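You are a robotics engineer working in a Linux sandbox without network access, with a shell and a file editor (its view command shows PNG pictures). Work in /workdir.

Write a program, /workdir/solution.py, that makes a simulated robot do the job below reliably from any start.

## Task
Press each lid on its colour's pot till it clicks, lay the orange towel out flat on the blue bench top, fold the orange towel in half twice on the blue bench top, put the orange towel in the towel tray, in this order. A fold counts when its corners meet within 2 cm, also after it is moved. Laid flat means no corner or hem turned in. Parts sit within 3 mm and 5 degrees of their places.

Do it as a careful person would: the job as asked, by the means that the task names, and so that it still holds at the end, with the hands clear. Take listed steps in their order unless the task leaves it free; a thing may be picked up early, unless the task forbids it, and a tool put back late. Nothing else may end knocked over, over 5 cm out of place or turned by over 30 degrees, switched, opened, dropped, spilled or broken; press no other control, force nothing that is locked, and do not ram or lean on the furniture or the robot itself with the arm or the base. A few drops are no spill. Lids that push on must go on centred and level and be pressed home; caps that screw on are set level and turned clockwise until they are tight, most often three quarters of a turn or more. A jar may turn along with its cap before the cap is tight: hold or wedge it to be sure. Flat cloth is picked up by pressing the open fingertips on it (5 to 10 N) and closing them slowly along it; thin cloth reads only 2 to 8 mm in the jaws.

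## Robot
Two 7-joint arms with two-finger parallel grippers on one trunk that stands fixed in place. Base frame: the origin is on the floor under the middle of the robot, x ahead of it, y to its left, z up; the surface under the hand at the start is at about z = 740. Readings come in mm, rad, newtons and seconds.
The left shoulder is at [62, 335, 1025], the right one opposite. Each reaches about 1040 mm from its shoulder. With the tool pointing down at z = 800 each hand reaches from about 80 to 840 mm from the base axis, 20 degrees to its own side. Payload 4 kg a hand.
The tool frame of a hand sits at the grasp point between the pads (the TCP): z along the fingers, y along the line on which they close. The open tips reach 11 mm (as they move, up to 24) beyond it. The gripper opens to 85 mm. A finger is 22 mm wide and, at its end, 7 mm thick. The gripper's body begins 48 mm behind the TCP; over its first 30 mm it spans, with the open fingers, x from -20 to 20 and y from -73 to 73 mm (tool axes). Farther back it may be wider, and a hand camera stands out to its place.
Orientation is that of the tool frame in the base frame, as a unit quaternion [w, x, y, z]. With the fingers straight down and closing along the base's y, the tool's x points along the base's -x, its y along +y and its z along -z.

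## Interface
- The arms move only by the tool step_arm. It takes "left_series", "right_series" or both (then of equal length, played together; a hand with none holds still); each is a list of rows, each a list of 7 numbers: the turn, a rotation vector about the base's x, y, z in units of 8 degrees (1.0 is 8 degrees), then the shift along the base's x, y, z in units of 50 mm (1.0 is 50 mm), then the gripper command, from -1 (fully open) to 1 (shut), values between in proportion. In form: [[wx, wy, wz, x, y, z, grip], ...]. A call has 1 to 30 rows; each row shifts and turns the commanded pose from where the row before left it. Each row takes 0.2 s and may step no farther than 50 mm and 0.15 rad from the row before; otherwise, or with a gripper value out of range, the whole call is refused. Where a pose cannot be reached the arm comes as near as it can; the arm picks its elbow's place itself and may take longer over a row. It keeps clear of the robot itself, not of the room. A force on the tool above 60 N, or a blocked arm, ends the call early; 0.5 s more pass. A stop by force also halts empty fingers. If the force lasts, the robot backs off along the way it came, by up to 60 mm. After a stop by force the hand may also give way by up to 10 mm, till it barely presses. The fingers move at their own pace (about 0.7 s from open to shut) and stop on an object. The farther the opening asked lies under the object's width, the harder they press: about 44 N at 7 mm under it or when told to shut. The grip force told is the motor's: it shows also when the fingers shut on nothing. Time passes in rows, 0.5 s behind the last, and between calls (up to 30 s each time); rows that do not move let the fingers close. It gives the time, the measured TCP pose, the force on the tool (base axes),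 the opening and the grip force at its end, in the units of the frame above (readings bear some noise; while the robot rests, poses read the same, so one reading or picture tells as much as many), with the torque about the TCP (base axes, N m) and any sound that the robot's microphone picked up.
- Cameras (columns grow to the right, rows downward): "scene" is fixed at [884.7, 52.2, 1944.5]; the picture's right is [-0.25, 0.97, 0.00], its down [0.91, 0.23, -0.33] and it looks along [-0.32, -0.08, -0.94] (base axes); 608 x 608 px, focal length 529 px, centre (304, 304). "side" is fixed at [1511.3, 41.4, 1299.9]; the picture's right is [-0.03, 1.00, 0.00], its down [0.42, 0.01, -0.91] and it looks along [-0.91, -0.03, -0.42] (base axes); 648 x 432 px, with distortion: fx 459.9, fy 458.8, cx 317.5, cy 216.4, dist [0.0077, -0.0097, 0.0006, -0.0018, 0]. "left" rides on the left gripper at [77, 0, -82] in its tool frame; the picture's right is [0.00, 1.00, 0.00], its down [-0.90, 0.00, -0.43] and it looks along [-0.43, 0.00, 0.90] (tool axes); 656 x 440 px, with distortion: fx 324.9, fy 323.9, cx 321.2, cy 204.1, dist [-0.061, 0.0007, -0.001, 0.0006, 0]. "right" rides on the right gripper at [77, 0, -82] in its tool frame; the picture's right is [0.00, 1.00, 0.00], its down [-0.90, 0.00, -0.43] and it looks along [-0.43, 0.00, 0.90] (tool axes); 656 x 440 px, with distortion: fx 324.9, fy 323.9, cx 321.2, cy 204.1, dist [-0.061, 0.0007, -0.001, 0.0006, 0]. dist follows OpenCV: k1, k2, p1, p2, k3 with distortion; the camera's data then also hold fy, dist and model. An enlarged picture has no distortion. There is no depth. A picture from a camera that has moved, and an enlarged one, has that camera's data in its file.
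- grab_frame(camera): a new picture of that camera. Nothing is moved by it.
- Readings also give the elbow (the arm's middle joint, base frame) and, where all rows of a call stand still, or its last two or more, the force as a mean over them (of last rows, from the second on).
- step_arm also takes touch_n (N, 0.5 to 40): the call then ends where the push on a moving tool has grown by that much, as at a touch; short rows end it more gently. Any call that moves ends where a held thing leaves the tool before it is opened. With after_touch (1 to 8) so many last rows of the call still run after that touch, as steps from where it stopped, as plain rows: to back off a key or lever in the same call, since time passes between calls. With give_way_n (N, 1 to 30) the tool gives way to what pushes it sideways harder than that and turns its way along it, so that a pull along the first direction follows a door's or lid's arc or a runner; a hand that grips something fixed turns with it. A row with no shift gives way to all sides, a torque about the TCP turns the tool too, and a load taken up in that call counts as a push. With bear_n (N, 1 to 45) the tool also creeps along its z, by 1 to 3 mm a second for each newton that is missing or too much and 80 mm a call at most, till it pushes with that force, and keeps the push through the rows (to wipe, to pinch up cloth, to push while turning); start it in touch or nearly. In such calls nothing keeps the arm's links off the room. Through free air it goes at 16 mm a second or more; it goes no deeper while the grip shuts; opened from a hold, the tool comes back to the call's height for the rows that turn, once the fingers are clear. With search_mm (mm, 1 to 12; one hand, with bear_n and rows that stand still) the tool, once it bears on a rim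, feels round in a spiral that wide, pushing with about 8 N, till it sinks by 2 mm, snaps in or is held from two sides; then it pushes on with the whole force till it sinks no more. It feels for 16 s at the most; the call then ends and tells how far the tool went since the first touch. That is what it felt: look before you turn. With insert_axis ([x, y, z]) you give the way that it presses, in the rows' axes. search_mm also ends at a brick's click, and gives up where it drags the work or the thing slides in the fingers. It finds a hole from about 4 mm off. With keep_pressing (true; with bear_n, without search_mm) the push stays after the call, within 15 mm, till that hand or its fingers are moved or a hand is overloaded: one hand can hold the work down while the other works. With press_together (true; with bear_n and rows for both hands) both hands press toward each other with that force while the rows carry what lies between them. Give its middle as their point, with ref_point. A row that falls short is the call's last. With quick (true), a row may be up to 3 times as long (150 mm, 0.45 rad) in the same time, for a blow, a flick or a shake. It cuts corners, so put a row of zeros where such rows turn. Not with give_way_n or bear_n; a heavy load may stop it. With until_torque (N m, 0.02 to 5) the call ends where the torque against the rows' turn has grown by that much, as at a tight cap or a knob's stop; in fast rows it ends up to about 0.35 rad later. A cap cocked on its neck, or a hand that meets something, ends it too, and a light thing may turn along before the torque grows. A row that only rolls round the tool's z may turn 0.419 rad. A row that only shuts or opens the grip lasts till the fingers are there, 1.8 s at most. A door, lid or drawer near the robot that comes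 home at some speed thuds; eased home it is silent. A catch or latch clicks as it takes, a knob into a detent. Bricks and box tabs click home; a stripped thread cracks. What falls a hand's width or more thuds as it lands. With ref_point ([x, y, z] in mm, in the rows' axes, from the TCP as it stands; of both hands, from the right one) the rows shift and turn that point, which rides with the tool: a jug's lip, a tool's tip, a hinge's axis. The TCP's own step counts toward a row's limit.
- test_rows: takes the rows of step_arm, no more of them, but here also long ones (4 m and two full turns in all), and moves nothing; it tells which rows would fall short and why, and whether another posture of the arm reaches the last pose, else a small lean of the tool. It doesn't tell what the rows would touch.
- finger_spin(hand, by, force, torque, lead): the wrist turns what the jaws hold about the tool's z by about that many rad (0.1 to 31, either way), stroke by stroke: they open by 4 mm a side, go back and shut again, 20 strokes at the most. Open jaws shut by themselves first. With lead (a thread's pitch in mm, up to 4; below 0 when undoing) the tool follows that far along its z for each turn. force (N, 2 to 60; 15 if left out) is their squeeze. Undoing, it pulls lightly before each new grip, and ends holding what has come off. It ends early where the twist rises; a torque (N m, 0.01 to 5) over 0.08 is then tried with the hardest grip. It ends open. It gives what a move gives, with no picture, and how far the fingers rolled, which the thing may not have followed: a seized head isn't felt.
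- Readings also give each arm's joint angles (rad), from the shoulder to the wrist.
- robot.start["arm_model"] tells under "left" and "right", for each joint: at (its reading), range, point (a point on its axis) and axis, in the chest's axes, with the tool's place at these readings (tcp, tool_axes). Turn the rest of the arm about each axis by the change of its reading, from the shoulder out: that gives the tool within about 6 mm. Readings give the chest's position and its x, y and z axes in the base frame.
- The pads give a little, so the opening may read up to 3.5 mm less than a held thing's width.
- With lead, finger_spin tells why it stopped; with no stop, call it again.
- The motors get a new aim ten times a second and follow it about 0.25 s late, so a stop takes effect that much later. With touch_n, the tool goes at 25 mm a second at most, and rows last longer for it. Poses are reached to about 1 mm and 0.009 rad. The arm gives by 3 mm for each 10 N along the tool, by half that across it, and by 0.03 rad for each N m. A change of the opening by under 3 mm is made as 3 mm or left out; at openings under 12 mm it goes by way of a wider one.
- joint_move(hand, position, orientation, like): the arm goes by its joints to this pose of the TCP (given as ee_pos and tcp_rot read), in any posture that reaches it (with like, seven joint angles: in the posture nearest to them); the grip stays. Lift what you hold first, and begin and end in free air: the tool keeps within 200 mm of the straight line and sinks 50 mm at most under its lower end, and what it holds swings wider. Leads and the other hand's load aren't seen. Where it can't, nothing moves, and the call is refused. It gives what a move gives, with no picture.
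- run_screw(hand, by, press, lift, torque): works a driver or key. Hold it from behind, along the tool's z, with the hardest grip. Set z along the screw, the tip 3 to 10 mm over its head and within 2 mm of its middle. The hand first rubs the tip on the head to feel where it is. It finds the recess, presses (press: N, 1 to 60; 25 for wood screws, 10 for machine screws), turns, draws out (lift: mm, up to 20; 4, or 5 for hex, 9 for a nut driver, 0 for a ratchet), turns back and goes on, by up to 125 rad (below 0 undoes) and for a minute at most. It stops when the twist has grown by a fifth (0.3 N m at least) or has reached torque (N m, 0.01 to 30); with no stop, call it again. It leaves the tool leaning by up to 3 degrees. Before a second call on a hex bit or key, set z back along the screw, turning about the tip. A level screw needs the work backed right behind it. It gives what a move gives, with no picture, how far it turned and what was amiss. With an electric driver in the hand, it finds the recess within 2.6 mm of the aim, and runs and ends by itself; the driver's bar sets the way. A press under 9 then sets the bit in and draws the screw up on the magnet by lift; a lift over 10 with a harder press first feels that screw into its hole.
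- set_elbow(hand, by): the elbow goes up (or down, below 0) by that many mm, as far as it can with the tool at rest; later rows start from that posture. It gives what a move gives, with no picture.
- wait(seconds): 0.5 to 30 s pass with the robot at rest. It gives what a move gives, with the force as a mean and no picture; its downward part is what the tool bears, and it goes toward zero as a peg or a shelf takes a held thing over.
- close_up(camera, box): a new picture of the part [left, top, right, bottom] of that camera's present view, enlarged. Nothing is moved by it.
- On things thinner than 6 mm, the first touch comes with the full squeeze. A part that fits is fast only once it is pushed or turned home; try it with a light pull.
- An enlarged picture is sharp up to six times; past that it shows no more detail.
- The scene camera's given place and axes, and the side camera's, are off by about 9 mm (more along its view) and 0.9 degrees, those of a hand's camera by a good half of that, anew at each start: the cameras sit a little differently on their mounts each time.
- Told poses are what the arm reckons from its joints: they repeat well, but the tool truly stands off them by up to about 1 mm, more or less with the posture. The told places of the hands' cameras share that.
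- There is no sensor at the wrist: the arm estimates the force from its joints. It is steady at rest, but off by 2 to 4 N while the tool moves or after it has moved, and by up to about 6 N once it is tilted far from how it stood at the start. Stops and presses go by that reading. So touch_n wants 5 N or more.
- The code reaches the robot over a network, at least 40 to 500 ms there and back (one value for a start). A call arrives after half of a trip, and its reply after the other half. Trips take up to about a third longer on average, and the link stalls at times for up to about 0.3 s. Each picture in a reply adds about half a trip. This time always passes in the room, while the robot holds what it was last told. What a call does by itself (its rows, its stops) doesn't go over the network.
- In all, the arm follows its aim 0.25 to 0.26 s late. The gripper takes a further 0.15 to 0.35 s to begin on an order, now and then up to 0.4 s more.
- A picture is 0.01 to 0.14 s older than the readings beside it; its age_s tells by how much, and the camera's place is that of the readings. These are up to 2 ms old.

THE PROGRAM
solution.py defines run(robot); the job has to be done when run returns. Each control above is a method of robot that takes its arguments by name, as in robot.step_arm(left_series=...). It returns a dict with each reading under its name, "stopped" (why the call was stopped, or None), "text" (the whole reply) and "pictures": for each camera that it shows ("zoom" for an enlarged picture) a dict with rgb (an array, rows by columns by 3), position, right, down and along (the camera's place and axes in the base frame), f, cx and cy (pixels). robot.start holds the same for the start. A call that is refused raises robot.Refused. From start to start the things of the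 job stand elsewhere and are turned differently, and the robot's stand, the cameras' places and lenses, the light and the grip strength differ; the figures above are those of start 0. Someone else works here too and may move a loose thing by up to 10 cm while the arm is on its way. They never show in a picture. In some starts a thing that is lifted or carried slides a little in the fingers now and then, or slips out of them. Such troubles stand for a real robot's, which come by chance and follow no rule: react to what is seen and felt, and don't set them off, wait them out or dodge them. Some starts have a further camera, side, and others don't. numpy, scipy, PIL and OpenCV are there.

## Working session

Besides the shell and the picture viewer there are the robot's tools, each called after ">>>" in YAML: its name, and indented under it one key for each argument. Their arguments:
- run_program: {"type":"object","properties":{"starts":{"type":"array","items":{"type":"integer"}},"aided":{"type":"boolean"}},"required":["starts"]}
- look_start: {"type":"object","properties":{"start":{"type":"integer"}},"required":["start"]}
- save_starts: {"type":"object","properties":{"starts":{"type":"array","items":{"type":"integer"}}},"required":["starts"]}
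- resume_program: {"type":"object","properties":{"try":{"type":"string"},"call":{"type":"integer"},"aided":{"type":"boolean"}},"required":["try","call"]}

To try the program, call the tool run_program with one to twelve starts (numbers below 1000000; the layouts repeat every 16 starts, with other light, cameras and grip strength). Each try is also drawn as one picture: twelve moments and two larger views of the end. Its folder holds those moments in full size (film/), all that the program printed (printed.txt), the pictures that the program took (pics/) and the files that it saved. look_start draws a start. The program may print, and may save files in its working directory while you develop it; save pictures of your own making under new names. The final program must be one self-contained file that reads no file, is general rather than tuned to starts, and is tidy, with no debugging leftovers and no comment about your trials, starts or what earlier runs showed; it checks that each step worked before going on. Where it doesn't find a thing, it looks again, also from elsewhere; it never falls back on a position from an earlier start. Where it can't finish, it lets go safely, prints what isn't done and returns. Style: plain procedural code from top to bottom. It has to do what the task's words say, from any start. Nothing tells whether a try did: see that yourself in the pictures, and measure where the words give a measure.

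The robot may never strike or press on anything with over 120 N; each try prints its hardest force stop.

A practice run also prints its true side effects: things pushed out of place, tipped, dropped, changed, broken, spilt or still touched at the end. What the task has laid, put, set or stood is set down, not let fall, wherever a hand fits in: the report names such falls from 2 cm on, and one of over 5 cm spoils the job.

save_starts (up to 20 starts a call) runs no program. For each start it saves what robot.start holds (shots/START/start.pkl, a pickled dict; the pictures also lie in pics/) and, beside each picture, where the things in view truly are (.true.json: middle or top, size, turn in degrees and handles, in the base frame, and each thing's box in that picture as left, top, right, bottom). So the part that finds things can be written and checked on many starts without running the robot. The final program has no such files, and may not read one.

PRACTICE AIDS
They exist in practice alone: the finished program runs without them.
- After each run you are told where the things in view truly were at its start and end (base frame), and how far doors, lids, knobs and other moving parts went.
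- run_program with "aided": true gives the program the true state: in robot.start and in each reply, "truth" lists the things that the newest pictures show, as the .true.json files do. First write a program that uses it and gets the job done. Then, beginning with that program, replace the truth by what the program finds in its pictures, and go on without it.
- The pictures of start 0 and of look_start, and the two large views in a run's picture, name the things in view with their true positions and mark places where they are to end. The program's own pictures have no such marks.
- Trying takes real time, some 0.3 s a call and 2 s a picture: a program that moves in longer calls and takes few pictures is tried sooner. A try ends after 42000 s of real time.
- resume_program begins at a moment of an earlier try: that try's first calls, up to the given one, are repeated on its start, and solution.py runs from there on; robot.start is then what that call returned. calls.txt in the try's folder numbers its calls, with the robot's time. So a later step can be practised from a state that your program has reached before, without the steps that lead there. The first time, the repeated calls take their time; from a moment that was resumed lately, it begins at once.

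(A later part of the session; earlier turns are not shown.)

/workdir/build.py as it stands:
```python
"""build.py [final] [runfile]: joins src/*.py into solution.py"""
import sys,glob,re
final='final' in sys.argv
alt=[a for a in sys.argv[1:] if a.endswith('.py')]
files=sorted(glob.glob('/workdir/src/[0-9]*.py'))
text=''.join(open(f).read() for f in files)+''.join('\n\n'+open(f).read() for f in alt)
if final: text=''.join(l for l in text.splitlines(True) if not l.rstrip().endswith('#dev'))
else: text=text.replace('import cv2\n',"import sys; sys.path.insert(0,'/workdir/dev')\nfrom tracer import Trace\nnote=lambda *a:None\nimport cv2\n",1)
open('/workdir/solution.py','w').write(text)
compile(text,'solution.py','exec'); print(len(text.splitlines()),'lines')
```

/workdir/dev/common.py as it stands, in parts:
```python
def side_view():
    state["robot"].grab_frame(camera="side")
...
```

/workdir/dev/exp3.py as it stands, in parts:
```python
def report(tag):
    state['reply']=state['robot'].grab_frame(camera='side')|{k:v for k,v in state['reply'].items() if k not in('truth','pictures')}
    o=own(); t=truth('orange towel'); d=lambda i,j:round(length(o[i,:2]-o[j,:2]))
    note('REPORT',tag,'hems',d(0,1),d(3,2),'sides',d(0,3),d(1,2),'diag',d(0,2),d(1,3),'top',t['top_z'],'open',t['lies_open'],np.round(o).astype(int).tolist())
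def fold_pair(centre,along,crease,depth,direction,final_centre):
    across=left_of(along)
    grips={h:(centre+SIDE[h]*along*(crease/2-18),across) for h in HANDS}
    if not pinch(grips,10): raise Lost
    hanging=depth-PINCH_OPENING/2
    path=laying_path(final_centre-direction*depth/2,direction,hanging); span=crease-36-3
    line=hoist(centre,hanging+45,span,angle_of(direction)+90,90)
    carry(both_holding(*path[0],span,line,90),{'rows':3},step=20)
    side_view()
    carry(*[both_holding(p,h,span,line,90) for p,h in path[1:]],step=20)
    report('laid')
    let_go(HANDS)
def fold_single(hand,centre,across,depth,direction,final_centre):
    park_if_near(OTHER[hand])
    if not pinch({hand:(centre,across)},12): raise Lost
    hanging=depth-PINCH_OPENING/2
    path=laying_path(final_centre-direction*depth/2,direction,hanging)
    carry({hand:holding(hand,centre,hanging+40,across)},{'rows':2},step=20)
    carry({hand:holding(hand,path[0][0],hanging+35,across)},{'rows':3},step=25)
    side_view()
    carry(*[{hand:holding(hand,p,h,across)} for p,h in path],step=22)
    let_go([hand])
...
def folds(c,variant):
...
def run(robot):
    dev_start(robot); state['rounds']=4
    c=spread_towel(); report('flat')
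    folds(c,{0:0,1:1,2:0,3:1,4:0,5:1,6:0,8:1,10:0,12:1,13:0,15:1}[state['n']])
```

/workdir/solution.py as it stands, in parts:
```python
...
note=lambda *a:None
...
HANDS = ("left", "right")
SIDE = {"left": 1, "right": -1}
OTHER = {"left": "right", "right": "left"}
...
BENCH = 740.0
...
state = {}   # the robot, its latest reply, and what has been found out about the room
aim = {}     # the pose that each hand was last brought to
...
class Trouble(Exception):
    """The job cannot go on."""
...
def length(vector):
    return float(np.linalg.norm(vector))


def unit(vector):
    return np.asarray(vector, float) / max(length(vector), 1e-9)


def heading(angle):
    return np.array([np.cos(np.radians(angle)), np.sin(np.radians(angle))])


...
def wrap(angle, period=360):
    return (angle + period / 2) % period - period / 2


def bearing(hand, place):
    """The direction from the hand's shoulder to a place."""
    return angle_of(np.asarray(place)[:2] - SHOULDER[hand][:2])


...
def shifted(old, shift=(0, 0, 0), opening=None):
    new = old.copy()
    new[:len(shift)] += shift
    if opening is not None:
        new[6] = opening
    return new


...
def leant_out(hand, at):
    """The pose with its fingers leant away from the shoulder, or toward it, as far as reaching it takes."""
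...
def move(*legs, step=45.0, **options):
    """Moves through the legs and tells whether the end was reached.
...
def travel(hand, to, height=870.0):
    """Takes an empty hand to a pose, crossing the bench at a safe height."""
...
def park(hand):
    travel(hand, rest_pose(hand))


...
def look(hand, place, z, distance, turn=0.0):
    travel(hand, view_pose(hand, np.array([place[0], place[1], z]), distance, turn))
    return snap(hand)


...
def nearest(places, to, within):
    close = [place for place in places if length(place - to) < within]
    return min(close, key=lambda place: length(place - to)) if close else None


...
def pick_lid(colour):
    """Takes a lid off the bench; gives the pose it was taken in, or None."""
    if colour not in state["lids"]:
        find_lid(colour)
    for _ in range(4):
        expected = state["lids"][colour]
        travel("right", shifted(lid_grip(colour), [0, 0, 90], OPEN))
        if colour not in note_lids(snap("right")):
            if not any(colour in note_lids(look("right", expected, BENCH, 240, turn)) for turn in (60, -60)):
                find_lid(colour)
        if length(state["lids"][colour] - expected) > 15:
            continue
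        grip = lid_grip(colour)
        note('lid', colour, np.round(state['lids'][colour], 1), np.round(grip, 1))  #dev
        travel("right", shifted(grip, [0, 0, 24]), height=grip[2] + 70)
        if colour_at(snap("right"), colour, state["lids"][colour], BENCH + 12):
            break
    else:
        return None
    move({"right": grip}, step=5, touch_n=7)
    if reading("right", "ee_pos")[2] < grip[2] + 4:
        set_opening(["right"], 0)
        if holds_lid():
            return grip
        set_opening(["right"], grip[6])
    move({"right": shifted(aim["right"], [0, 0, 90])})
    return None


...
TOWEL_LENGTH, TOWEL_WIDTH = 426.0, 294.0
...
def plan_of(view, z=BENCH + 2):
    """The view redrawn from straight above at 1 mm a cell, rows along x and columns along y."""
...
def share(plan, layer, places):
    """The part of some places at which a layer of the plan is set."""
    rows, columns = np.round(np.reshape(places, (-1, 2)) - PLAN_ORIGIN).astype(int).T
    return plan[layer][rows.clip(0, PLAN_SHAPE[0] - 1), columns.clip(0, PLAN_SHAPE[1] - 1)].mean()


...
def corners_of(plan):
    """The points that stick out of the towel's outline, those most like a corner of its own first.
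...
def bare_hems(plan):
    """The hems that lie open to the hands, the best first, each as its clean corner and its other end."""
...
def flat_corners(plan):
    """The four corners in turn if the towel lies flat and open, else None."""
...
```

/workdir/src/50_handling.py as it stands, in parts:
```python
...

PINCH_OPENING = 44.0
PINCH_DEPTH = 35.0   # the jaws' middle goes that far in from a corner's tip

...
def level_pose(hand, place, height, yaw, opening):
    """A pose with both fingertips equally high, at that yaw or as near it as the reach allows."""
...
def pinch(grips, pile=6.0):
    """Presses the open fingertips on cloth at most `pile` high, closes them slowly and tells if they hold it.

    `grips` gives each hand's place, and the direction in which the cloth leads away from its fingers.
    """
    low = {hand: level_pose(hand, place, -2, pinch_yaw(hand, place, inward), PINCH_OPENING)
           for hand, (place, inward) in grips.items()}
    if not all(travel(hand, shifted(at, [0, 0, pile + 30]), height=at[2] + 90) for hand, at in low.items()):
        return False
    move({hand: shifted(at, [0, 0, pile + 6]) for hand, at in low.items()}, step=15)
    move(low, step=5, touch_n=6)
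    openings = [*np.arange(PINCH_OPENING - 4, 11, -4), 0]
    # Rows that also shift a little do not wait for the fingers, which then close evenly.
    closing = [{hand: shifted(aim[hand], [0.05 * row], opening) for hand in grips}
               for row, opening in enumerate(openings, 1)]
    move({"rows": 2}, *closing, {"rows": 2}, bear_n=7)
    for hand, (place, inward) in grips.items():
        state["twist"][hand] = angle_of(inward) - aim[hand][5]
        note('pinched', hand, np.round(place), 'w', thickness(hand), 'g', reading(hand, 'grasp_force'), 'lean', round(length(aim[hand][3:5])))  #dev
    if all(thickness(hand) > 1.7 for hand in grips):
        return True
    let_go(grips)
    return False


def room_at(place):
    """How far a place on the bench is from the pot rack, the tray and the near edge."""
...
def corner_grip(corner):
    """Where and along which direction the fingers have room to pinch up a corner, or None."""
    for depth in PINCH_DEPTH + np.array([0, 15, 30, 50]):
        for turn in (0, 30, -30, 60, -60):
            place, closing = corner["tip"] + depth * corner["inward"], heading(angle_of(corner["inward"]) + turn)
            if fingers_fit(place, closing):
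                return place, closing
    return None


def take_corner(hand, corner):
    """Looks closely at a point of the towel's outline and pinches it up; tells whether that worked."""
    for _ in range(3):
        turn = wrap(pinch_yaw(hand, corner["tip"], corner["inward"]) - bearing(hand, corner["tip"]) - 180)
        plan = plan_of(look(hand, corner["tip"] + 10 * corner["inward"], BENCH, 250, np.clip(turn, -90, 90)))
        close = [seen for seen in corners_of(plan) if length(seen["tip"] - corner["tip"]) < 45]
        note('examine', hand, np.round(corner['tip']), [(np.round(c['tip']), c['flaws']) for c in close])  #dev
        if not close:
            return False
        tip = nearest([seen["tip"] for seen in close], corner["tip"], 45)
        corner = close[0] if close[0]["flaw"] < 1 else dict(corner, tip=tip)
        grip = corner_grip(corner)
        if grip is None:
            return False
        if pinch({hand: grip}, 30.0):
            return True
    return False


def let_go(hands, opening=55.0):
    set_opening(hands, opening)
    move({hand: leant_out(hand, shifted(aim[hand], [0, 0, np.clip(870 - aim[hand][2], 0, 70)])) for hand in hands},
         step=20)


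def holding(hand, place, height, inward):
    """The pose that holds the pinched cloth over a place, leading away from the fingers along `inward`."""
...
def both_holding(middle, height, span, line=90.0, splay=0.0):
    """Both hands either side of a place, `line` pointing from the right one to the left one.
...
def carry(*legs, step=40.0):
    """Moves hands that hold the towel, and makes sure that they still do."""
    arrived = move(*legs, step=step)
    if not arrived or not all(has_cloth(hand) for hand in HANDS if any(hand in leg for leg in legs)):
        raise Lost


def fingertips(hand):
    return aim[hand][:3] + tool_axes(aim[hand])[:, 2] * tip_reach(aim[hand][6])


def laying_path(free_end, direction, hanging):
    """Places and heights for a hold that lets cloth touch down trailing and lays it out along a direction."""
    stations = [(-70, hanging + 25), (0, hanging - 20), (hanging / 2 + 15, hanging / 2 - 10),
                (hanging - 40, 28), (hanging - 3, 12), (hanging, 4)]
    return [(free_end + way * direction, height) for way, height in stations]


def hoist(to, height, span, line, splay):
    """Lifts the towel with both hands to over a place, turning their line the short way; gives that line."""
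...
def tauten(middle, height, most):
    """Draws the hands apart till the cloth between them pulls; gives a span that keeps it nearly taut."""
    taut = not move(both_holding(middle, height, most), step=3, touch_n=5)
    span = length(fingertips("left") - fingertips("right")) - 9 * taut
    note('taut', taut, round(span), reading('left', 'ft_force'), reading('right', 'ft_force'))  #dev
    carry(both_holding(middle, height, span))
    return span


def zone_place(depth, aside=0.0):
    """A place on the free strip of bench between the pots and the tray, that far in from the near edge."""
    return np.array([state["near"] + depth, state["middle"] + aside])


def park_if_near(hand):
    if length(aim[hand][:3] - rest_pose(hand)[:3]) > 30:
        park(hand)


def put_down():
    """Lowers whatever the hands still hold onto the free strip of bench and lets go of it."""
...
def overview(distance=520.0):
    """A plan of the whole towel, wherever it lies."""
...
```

View /workdir/v/a.png

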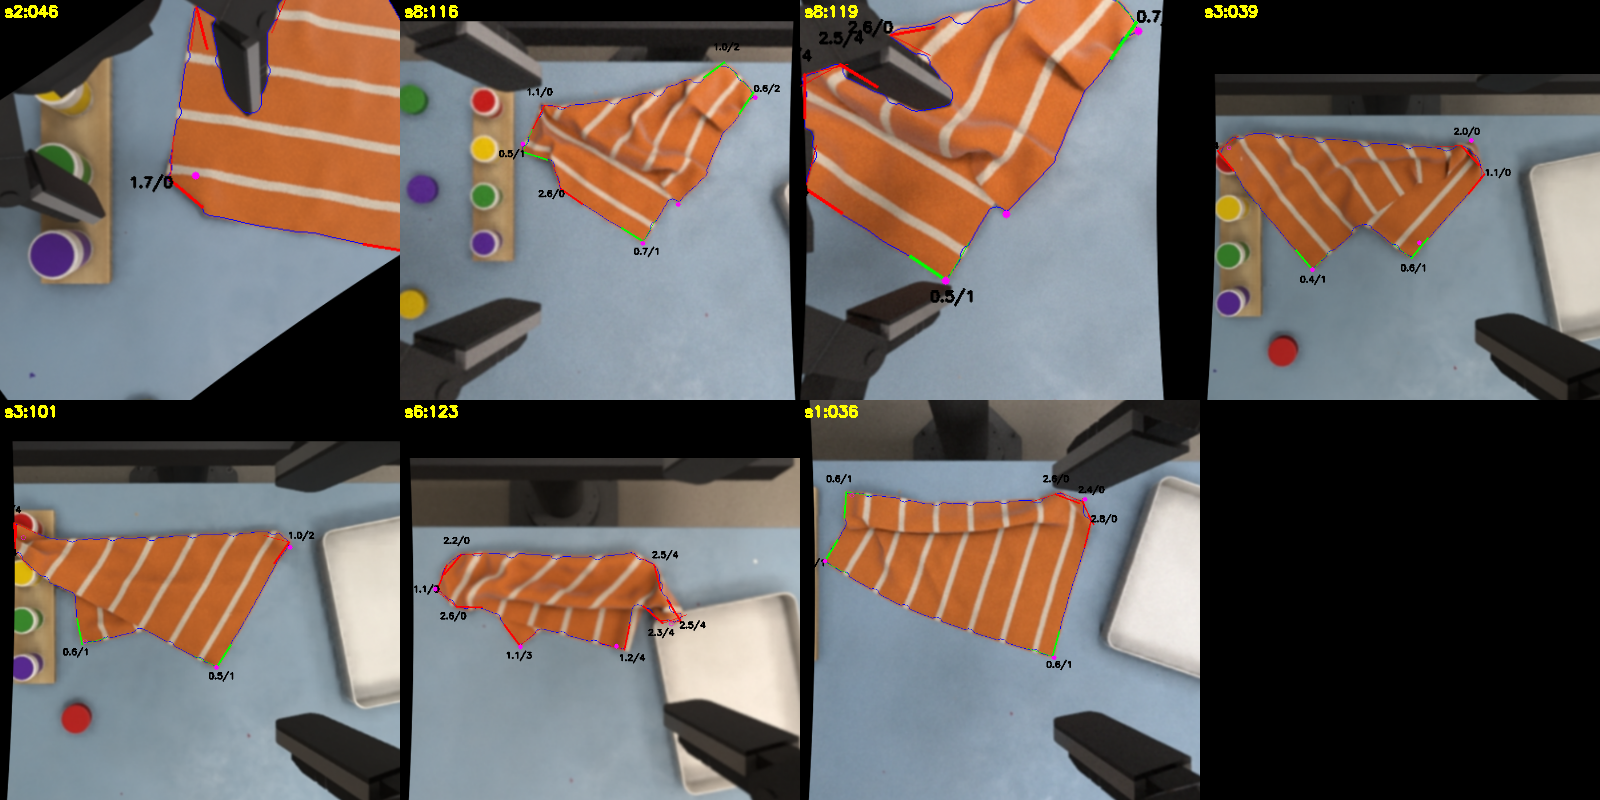

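```bash
cd /workdir && python3 - <<'EOF'
p='src/50_handling.py'; t=open(p).read()
t=t.replace("PINCH_OPENING = 44.0","PINCH_OPENING = 40.0").replace("PINCH_DEPTH = 35.0","PINCH_DEPTH = 25.0").replace("bear_n=7)","bear_n=9)")
t=t.replace("for depth in PINCH_DEPTH + np.array([0, 15, 30, 50]):","for depth in PINCH_DEPTH + np.array([0, 12, 25]):")
t=t.replace('''        if not close:
            return False
        tip = nearest([seen["tip"] for seen in close], corner["tip"], 45)
        corner = close[0] if close[0]["flaw"] < 1 else dict(corner, tip=tip)
        grip = corner_grip(corner)
        if grip is None:
            return False
        if pinch({hand: grip}, 30.0):
            return True
''','''        if close and close[0]["flaw"] < 1:
            corner = close[0]
        elif close:
            corner = dict(corner, tip=nearest([seen["tip"] for seen in close], corner["tip"], 45))
        grip = corner_grip(corner)
        if grip is None or not share(plan, "cloth", grip[0]):
            return False
        if pinch({hand: grip}, 12.0 if corner["flaw"] < 1 else 30.0):
            return True
''')
t=t.replace("    for _ in range(3):\n        turn = wrap(pinch_yaw","    for _ in range(4):\n        turn = wrap(pinch_yaw")
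t=t.replace("step=3, touch_n=5)","step=2.5, touch_n=8)").replace("stations = [(-70, hanging + 25)","stations = [(-70, hanging + 30)")
open(p,'w').write(t)
EOF
cat > src/60_spread.py <<'EOF'


# ---------------------------------------------------------------- laying it out flat

HEM_SPAN = TOWEL_WIDTH - 64   # between two holds on the corners of a hem
HEM_DROP = TOWEL_LENGTH - 30  # how far the towel hangs down from them


def take_hold(plan):
    """Pinches the towel at its best corner, or at whatever sticks out; gives the hand."""
    for corner in [corner for corner in corners_of(plan) if corner_grip(corner)][:4]:
        hand = "left" if corner["inward"][1] < 0 else "right"
        park_if_near(OTHER[hand])
        if take_corner(hand, corner):
            return hand
    raise Lost


def take_lowest_corner(hand):
    """Hangs the towel from a hand, trails its lowest corner out on the bench, and pinches it with the other."""
    other, side = OTHER[hand], SIDE[hand]
    rise = leant_out(hand, shifted(aim[hand], [0, 0, max(0.0, 930 - aim[hand][2])]))
    park_if_near(other)
    carry({hand: rise}, {hand: holding(hand, zone_place(210, -side * 140), 530, (0, -side))}, {"rows": 3})
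    carry({hand: holding(hand, zone_place(210, side * 120), 270, (0, -side))},
          {hand: holding(hand, zone_place(210, side * 225), 150, (0, -side))}, step=30)
    expected = zone_place(210, -side * 60)
    plan = plan_of(look(other, expected, BENCH, 400, side * 90 - bearing(other, expected)))
    trailing = [corner for corner in corners_of(plan)
                if length(corner["tip"] - fingertips(hand)[:2]) > 215 and side * corner["inward"][1] > -0.2]
    note('trailing', [(np.round(c['tip']), c['flaws']) for c in trailing])  #dev
    trailing.sort(key=lambda corner: 40 * np.clip(corner["flaw"], 1, 2) + side * corner["tip"][1])
    return any(take_corner(other, corner) for corner in trailing[:2])


def lay_as_triangle(keeper):
    """Lays the towel down from two opposite ends and lets go of one; the corners between them point away."""
    free, side = OTHER[keeper], SIDE[keeper]
    span = np.clip(length(fingertips("left") - fingertips("right")) - 10, 215, 320)
    carry(both_holding(zone_place(240), 280, span), both_holding(zone_place(260), 390, span))
    span = tauten(zone_place(260), 390, 390)
    carry(both_holding(zone_place(420), 340, span), {"rows": 2}, step=25)
    side_view()  #dev
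    aside = next((side * way for way in range(-20, 90, 10)
                  if room_at(zone_place(95, side * (way - span / 2))) > 60), side * 90)
    carry(both_holding(zone_place(330), 215, span), both_holding(zone_place(135, aside), 72, span),
          both_holding(zone_place(95, aside), 68, span), step=26)
    carry({free: holding(free, zone_place(95, aside - side * (span / 2 - 15)), 30, (0, side))}, step=20)
    let_go([free])


def take_other_end_of_hem(keeper):
    """Looks for the corner whose hem runs to the hand that holds the triangle, and pinches it with the other."""
    free, held = OTHER[keeper], fingertips(keeper)[:2]
    expected = held + [215, -SIDE[keeper] * 110]
    corners = corners_of(plan_of(look(free, expected, BENCH, 400)))
    note('peaks', keeper, np.round(held), [(np.round(c['tip']), round(float(c['flaw']), 1), round(c['hem'] @ unit(held - c['tip']), 2), round(length(held - c['tip']))) for c in corners])  #dev
    for corner in corners:
        to_keeper = held - corner["tip"]
        if corner["flaw"] < 1.3 and corner["hem"] @ unit(to_keeper) > 0.9 and 215 < length(to_keeper) < TOWEL_WIDTH:
            return take_corner(free, corner)
    return False


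def take_hem_by_triangle(plan):
    """Gets hold of both ends of a hem of the crumpled towel, or else leaves it lying more open."""
    keeper = take_hold(plan)
    if not any(take_lowest_corner(keeper) for _ in range(2)):
        raise Lost
    lay_as_triangle(keeper)
    if take_other_end_of_hem(keeper):
        return True
    park(OTHER[keeper])
    place = fingertips(keeper)[:2]
    while room_at(place) < 60:
        place = place + 10 * unit(zone_place(150) - place)
    inward = (0, -SIDE[keeper])
    carry({keeper: holding(keeper, place, 68, inward)}, {keeper: holding(keeper, place, 30, inward)}, step=20)
    let_go([keeper])
    return False


def take_bare_hem(clean, other):
    first = "left" if other["tip"][1] > clean["tip"][1] else "right"
    park_if_near(OTHER[first])
    if not take_corner(first, other):
        raise Lost
    carry({first: shifted(aim[first], [*(20 * other["inward"] + 10 * other["hem"]), 14])}, step=12)
    if not take_corner(OTHER[first], clean):
        raise Lost


def lay_from_hem():
    """Lays the towel down toward the robot, till the held hem is past the bench's edge and can fall open there."""
    span = np.clip(length(fingertips("left") - fingertips("right")), 205, HEM_SPAN - 10)
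    hoist(zone_place(230), HEM_DROP + 45, span, 90, 0)
    span = tauten(zone_place(230), HEM_DROP + 45, HEM_SPAN)
    path = laying_path(zone_place(HEM_DROP - 24), heading(180), HEM_DROP)
    carry(both_holding(*path[0], span), {"rows": 3}, step=25)
    side_view()  #dev
    carry(*[both_holding(place, height + 4, span) for place, height in path[1:-1]], step=24)
    let_go(HANDS)


def draw_in(outline):
    """Presses the shut fingertips on the towel's far end and slides it till all of it is on the bench."""
    starts = {}
    for hand in HANDS:
        corner = outline[np.argmax(outline @ [1, SIDE[hand]])]
        starts[hand] = corner - [34, SIDE[hand] * 34]
    goals = {hand: zone_place(TOWEL_LENGTH, SIDE[hand] * (starts["left"] - starts["right"])[1] / 2) for hand in HANDS}

    def pressing(part, height):
        return {hand: level_pose(hand, starts[hand] + part * (goals[hand] - starts[hand]), height, 180, 0)
                for hand in HANDS}

    if all(travel(hand, shifted(at, [0, 0, 40])) for hand, at in pressing(0, 0).items()):
        move(pressing(0, 12), step=15)
        move(pressing(0, -2), step=5, touch_n=6)
        move({"rows": 2}, *[pressing(part, 0) for part in np.linspace(0.1, 1, 10)], step=12, bear_n=7)
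    move({hand: leant_out(hand, shifted(aim[hand], [0, 0, 50])) for hand in HANDS}, step=15)


def hangs_over_edge(outline):
    """Whether the towel lies open across the bench's near edge."""
    at_edge = outline[outline[:, 0] < state["near"] + 12]
    far_end = outline[outline[:, 0] > outline[:, 0].max() - 70]
    return len(at_edge) > 0 and np.ptp(at_edge[:, 1]) > 200 and np.ptp(far_end[:, 1]) > 260


def spread_towel():
    """Gives the corners of the towel once it lies flat."""
    lost = False
    for _ in range(state.get("rounds", 12)):
        plan = overview()
        corners = flat_corners(plan)
        if corners is not None:
            return corners
        hems = [] if lost else [hem for hem in bare_hems(plan) if all(corner_grip(end) for end in hem)]
        lost = False
        note('ACTION', 'draw' if hangs_over_edge(plan['outline']) else 'triangle' if not hems else ('hem', [(np.round(c['tip']), round(float(c['flaw']), 1)) for c in hems[0]]))  #dev
        try:
            if hangs_over_edge(plan["outline"]):
                draw_in(plan["outline"])
            elif hems:
                take_bare_hem(*hems[0])
                lay_from_hem()
            elif take_hem_by_triangle(plan):
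                lay_from_hem()
        except Lost:
            note('LOST')  #dev
            lost = True
            put_down()
    raise Trouble("the towel was not laid out flat")
EOF
python3 - <<'EOF'
p='/workdir/dev/exp3.py'; t=open(p).read()
t=t.replace("state['rounds']=4\n    c=spread_towel(); report('flat')","state['rounds']=5\n    try: c=spread_towel()\n    except Trouble: return\n    report('flat')")
t=t.replace("    folds(c,{","    try: folds(c,{").replace("15:1}[state['n']])","15:1}[state['n']])\n    except Lost: note('LOST fold')")
t=t.replace("    if not pinch(grips,10): raise Lost","    if not any(pinch(grips,10) for _ in range(3)): raise Lost").replace("if not pinch({hand:(centre,across)},12): raise","if not any(pinch({hand:(centre,across)},12) for _ in range(3)): raise")
open(p,'w').write(t)
EOF
cd /workdir; python3 build.py dev/common.py dev/exp3.py; python3 -m pyflakes solution.py 2>&1 | head
```

```text
1139 lines
python3.13: No module named pyflakes
```

```bash
cd /workdir && ls && ls runs | tail -20 && wc -l src/*.py dev/*.py solution.py && cat src/10_motion.py
```

```text
build.py
dev
pics
runs
shots
solution.py
src
start0
v
009_start15
009_start2
009_start4
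009_start8
010_start0
010_start1
010_start2
010_start3
010_start4
010_start5
010_start6
010_start8
011_start0
011_start1
011_start2
011_start3
011_start4
011_start5
011_start6
011_start8
   215 src/10_motion.py
    76 src/20_seeing.py
   239 src/30_lids.py
   142 src/40_towelsight.py
   224 src/50_handling.py
   154 src/60_spread.py
     7 src/90_run.py
    12 dev/brief.py
    36 dev/calib.py
    31 dev/calib2.py
    25 dev/common.py
    24 dev/exp1.py
    42 dev/exp2.py
    50 dev/exp3.py
   137 dev/lib.py
    13 dev/pinches.py
    18 dev/sheet.py
    17 dev/show.py
    39 dev/tracer.py
    36 dev/viz.py
  1139 solution.py
  2676 total
"""Caps the four paint pots, then spreads the towel, folds it twice and lays it in the tray.

Lengths are in mm and angles in degrees, in the base frame. A pose of a hand is an array of seven:
the place of its TCP (3), the lean of its fingers toward x and y (2), its yaw and its opening.
"""
import cv2
import numpy as np
from scipy.optimize import least_squares
from scipy.spatial.transform import Rotation

HANDS = ("left", "right")
SIDE = {"left": 1, "right": -1}
OTHER = {"left": "right", "right": "left"}
SHOULDER = {"left": np.array([62.0, 335.0, 1025.0]), "right": np.array([62.0, -335.0, 1025.0])}
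UPPER_ARM, FOREARM, HAND_LENGTH = 421.0, 314.0, 310.0
FINGERS_DOWN = np.diag([-1.0, 1.0, -1.0])
CAMERA_PLACE = np.array([77.0, 0.0, -82.0])
SIGHT_LINE = np.array([-0.391, 0.0, 0.921])   # through a hand camera's picture, a little above its middle
UP = np.array([0.0, 0.0, 1.0])
BENCH = 740.0
OPEN = 85.0

state = {}   # the robot, its latest reply, and what has been found out about the room
aim = {}     # the pose that each hand was last brought to
mount = {}   # how each hand camera sits off its told place: a shift and a turn in tool axes


class Trouble(Exception):
    """The job cannot go on."""


# ---------------------------------------------------------------- geometry

def length(vector):
    return float(np.linalg.norm(vector))


def unit(vector):
    return np.asarray(vector, float) / max(length(vector), 1e-9)


def heading(angle):
    return np.array([np.cos(np.radians(angle)), np.sin(np.radians(angle))])


def left_of(direction):
    return np.array([-direction[1], direction[0]])


def angle_of(vector):
    return float(np.degrees(np.arctan2(vector[1], vector[0])))


def wrap(angle, period=360):
    return (angle + period / 2) % period - period / 2


def bearing(hand, place):
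    """The direction from the hand's shoulder to a place."""
    return angle_of(np.asarray(place)[:2] - SHOULDER[hand][:2])


def pose(place, z, yaw, opening, lean=(0, 0)):
    return np.array([place[0], place[1], z, lean[0], lean[1], yaw, opening], float)


def shifted(old, shift=(0, 0, 0), opening=None):
    new = old.copy()
    new[:len(shift)] += shift
    if opening is not None:
        new[6] = opening
    return new


def tool_axes(at):
    lean = Rotation.from_rotvec([at[4], -at[3], 0], degrees=True)
    return (lean * Rotation.from_euler("z", at[5], degrees=True)).as_matrix() @ FINGERS_DOWN


def tip_reach(opening):
    """How far the fingertips stand beyond the TCP."""
    return np.sqrt(57.15 ** 2 - (opening / 2 - 6) ** 2) - 32.85


def within_reach(hand, at):
    """Whether the arm gets there with its elbow up, neither stretched out nor too bent at the wrist."""
    fingers = tool_axes(at)[:, 2]
    wrist = at[:3] - HAND_LENGTH * fingers - SHOULDER[hand]
    far = length(wrist)
    if not 260 < far < 712:
        return False
    bend = np.arccos((FOREARM ** 2 + far ** 2 - UPPER_ARM ** 2) / (2 * FOREARM * far))
    rise = np.arctan2(wrist[2], length(wrist[:2])) - bend
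    forearm = np.append(unit(wrist[:2]) * np.cos(rise), np.sin(rise))
    return forearm @ fingers > np.cos(np.radians(103))


def leant_out(hand, at):
    """The pose with its fingers leant away from the shoulder, or toward it, as far as reaching it takes."""
    outward = heading(bearing(hand, at))
    for lean in sorted(range(-30, 80, 2), key=abs):
        new = shifted(at, [0, 0, 0, *(lean * outward)])
        if within_reach(hand, new):
            return new
    return at


# ---------------------------------------------------------------- motion

def reading(hand, name):
    return np.array(state["reply"][hand + "_" + name], float)


def measured_axes(hand):
    return Rotation.from_quat(np.roll(reading(hand, "tcp_rot"), -1)).as_matrix()


def adopt_measured_pose(hand):
    axes = measured_axes(hand)
    lean = unit(axes[:2, 2]) * np.degrees(np.arccos(np.clip(-axes[2, 2], -1, 1)))
    upright = Rotation.from_rotvec([-lean[1], lean[0], 0], degrees=True).as_matrix() @ axes
    yaw = aim[hand][5] + wrap(angle_of(-upright[:, 0]) - aim[hand][5])
    aim[hand] = np.array([*reading(hand, "ee_pos"), *lean, yaw, aim[hand][6]])


def row_between(old, new):
    turn = Rotation.from_matrix(tool_axes(new) @ tool_axes(old).T).as_rotvec(degrees=True)
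    grip = np.clip(1 - 2 * new[6] / OPEN, -1, 1)
    return [float(value) for value in (*(turn / 8), *((new[:3] - old[:3]) / 50), grip)]


def move(*legs, step=45.0, **options):
    """Moves through the legs and tells whether the end was reached.

    A leg is a dict of poses by hand. It may also set its own "step" a row, or its least number of "rows".
    """
    hands = [hand for hand in HANDS if any(hand in leg for leg in legs)]
    track = [{hand: aim[hand] for hand in hands}]
    for leg in legs:
        start = track[-1]
        change = {hand: leg.get(hand, start[hand]) - start[hand] for hand in hands}
        rows = max(max(length(way[:3]) / leg.get("step", step), (length(way[3:5]) + abs(way[5])) / 8)
                   for way in change.values())
        rows = max(leg.get("rows", 1), int(np.ceil(rows - 1e-6)))
        for row in range(1, rows + 1):
            track.append({hand: shifted(start[hand], way[:6] * row / rows, start[hand][6] + way[6])
                          for hand, way in change.items()})
    state["told"] = ""
    for first in range(0, len(track) - 1, 30):
        part = track[first:first + 31]
        series = {hand + "_series": [row_between(old[hand], new[hand]) for old, new in zip(part, part[1:])]
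                  for hand in hands}
        state["reply"] = state["robot"].step_arm(**series, **options)
        state["told"] += state["reply"]["text"]
        aim.update(part[-1])
        cut_short = bool(state["reply"]["stopped"]) or "out of reach" in state["reply"]["text"]
        if cut_short:
            break
    for hand in hands:
        adopt_measured_pose(hand)
    return not cut_short


def set_opening(hands, opening):
    move({hand: shifted(aim[hand], opening=opening) for hand in hands})


def swing_to(hand, at):
    """Goes to a pose in free air by the joints, which also brings the elbow up."""
    posture = [-np.radians(bearing(hand, at)), 0.45, 0.0, 1.5, 0.0, 1.2, 0.0]
    orientation = np.roll(Rotation.from_matrix(tool_axes(at)).as_quat(), 1)
    try:
        state["reply"] = state["robot"].joint_move(
            hand=hand, position=at[:3].tolist(), orientation=orientation.tolist(), like=posture)
    except state["robot"].Refused:
        return False
    aim[hand] = shifted(at, opening=aim[hand][6])
    adopt_measured_pose(hand)
    return length(aim[hand][:3] - at[:3]) < 10


def travel(hand, to, height=870.0):
    """Takes an empty hand to a pose, crossing the bench at a safe height."""
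    def raised(at):
        return leant_out(hand, shifted(at, [0, 0, max(0.0, height - at[2])]))

    legs = [{hand: raised(aim[hand])}] if aim[hand][2] < height - 1 else []
    legs += [{hand: raised(to)}] if to[2] < height - 1 else []
    if move(*legs, {hand: to}):
        return True
    move({hand: shifted(aim[hand], [0, 0, max(0.0, 930 - aim[hand][2])])})
    above = raised(shifted(to, [0, 0, max(0.0, 930 - to[2])]))
    return swing_to(hand, above) and move({hand: to})


def rest_pose(hand):
    place = SHOULDER[hand][:2] + [330, SIDE[hand] * 220]
    return pose(place, 1000, bearing(hand, place) + 180, OPEN)


def park(hand):
    travel(hand, rest_pose(hand))


def take_over(robot):
    """Starts both arms off from their resting places with the elbows up."""
    state.clear()
    state.update(robot=robot, reply=robot.start, told="")
    for hand in HANDS:
        aim[hand] = pose((0, 0), 0, 180, OPEN)
        mount[hand] = np.zeros(6)
        adopt_measured_pose(hand)
    for hand in HANDS:
        if not swing_to(hand, rest_pose(hand)):
            park(hand)
```

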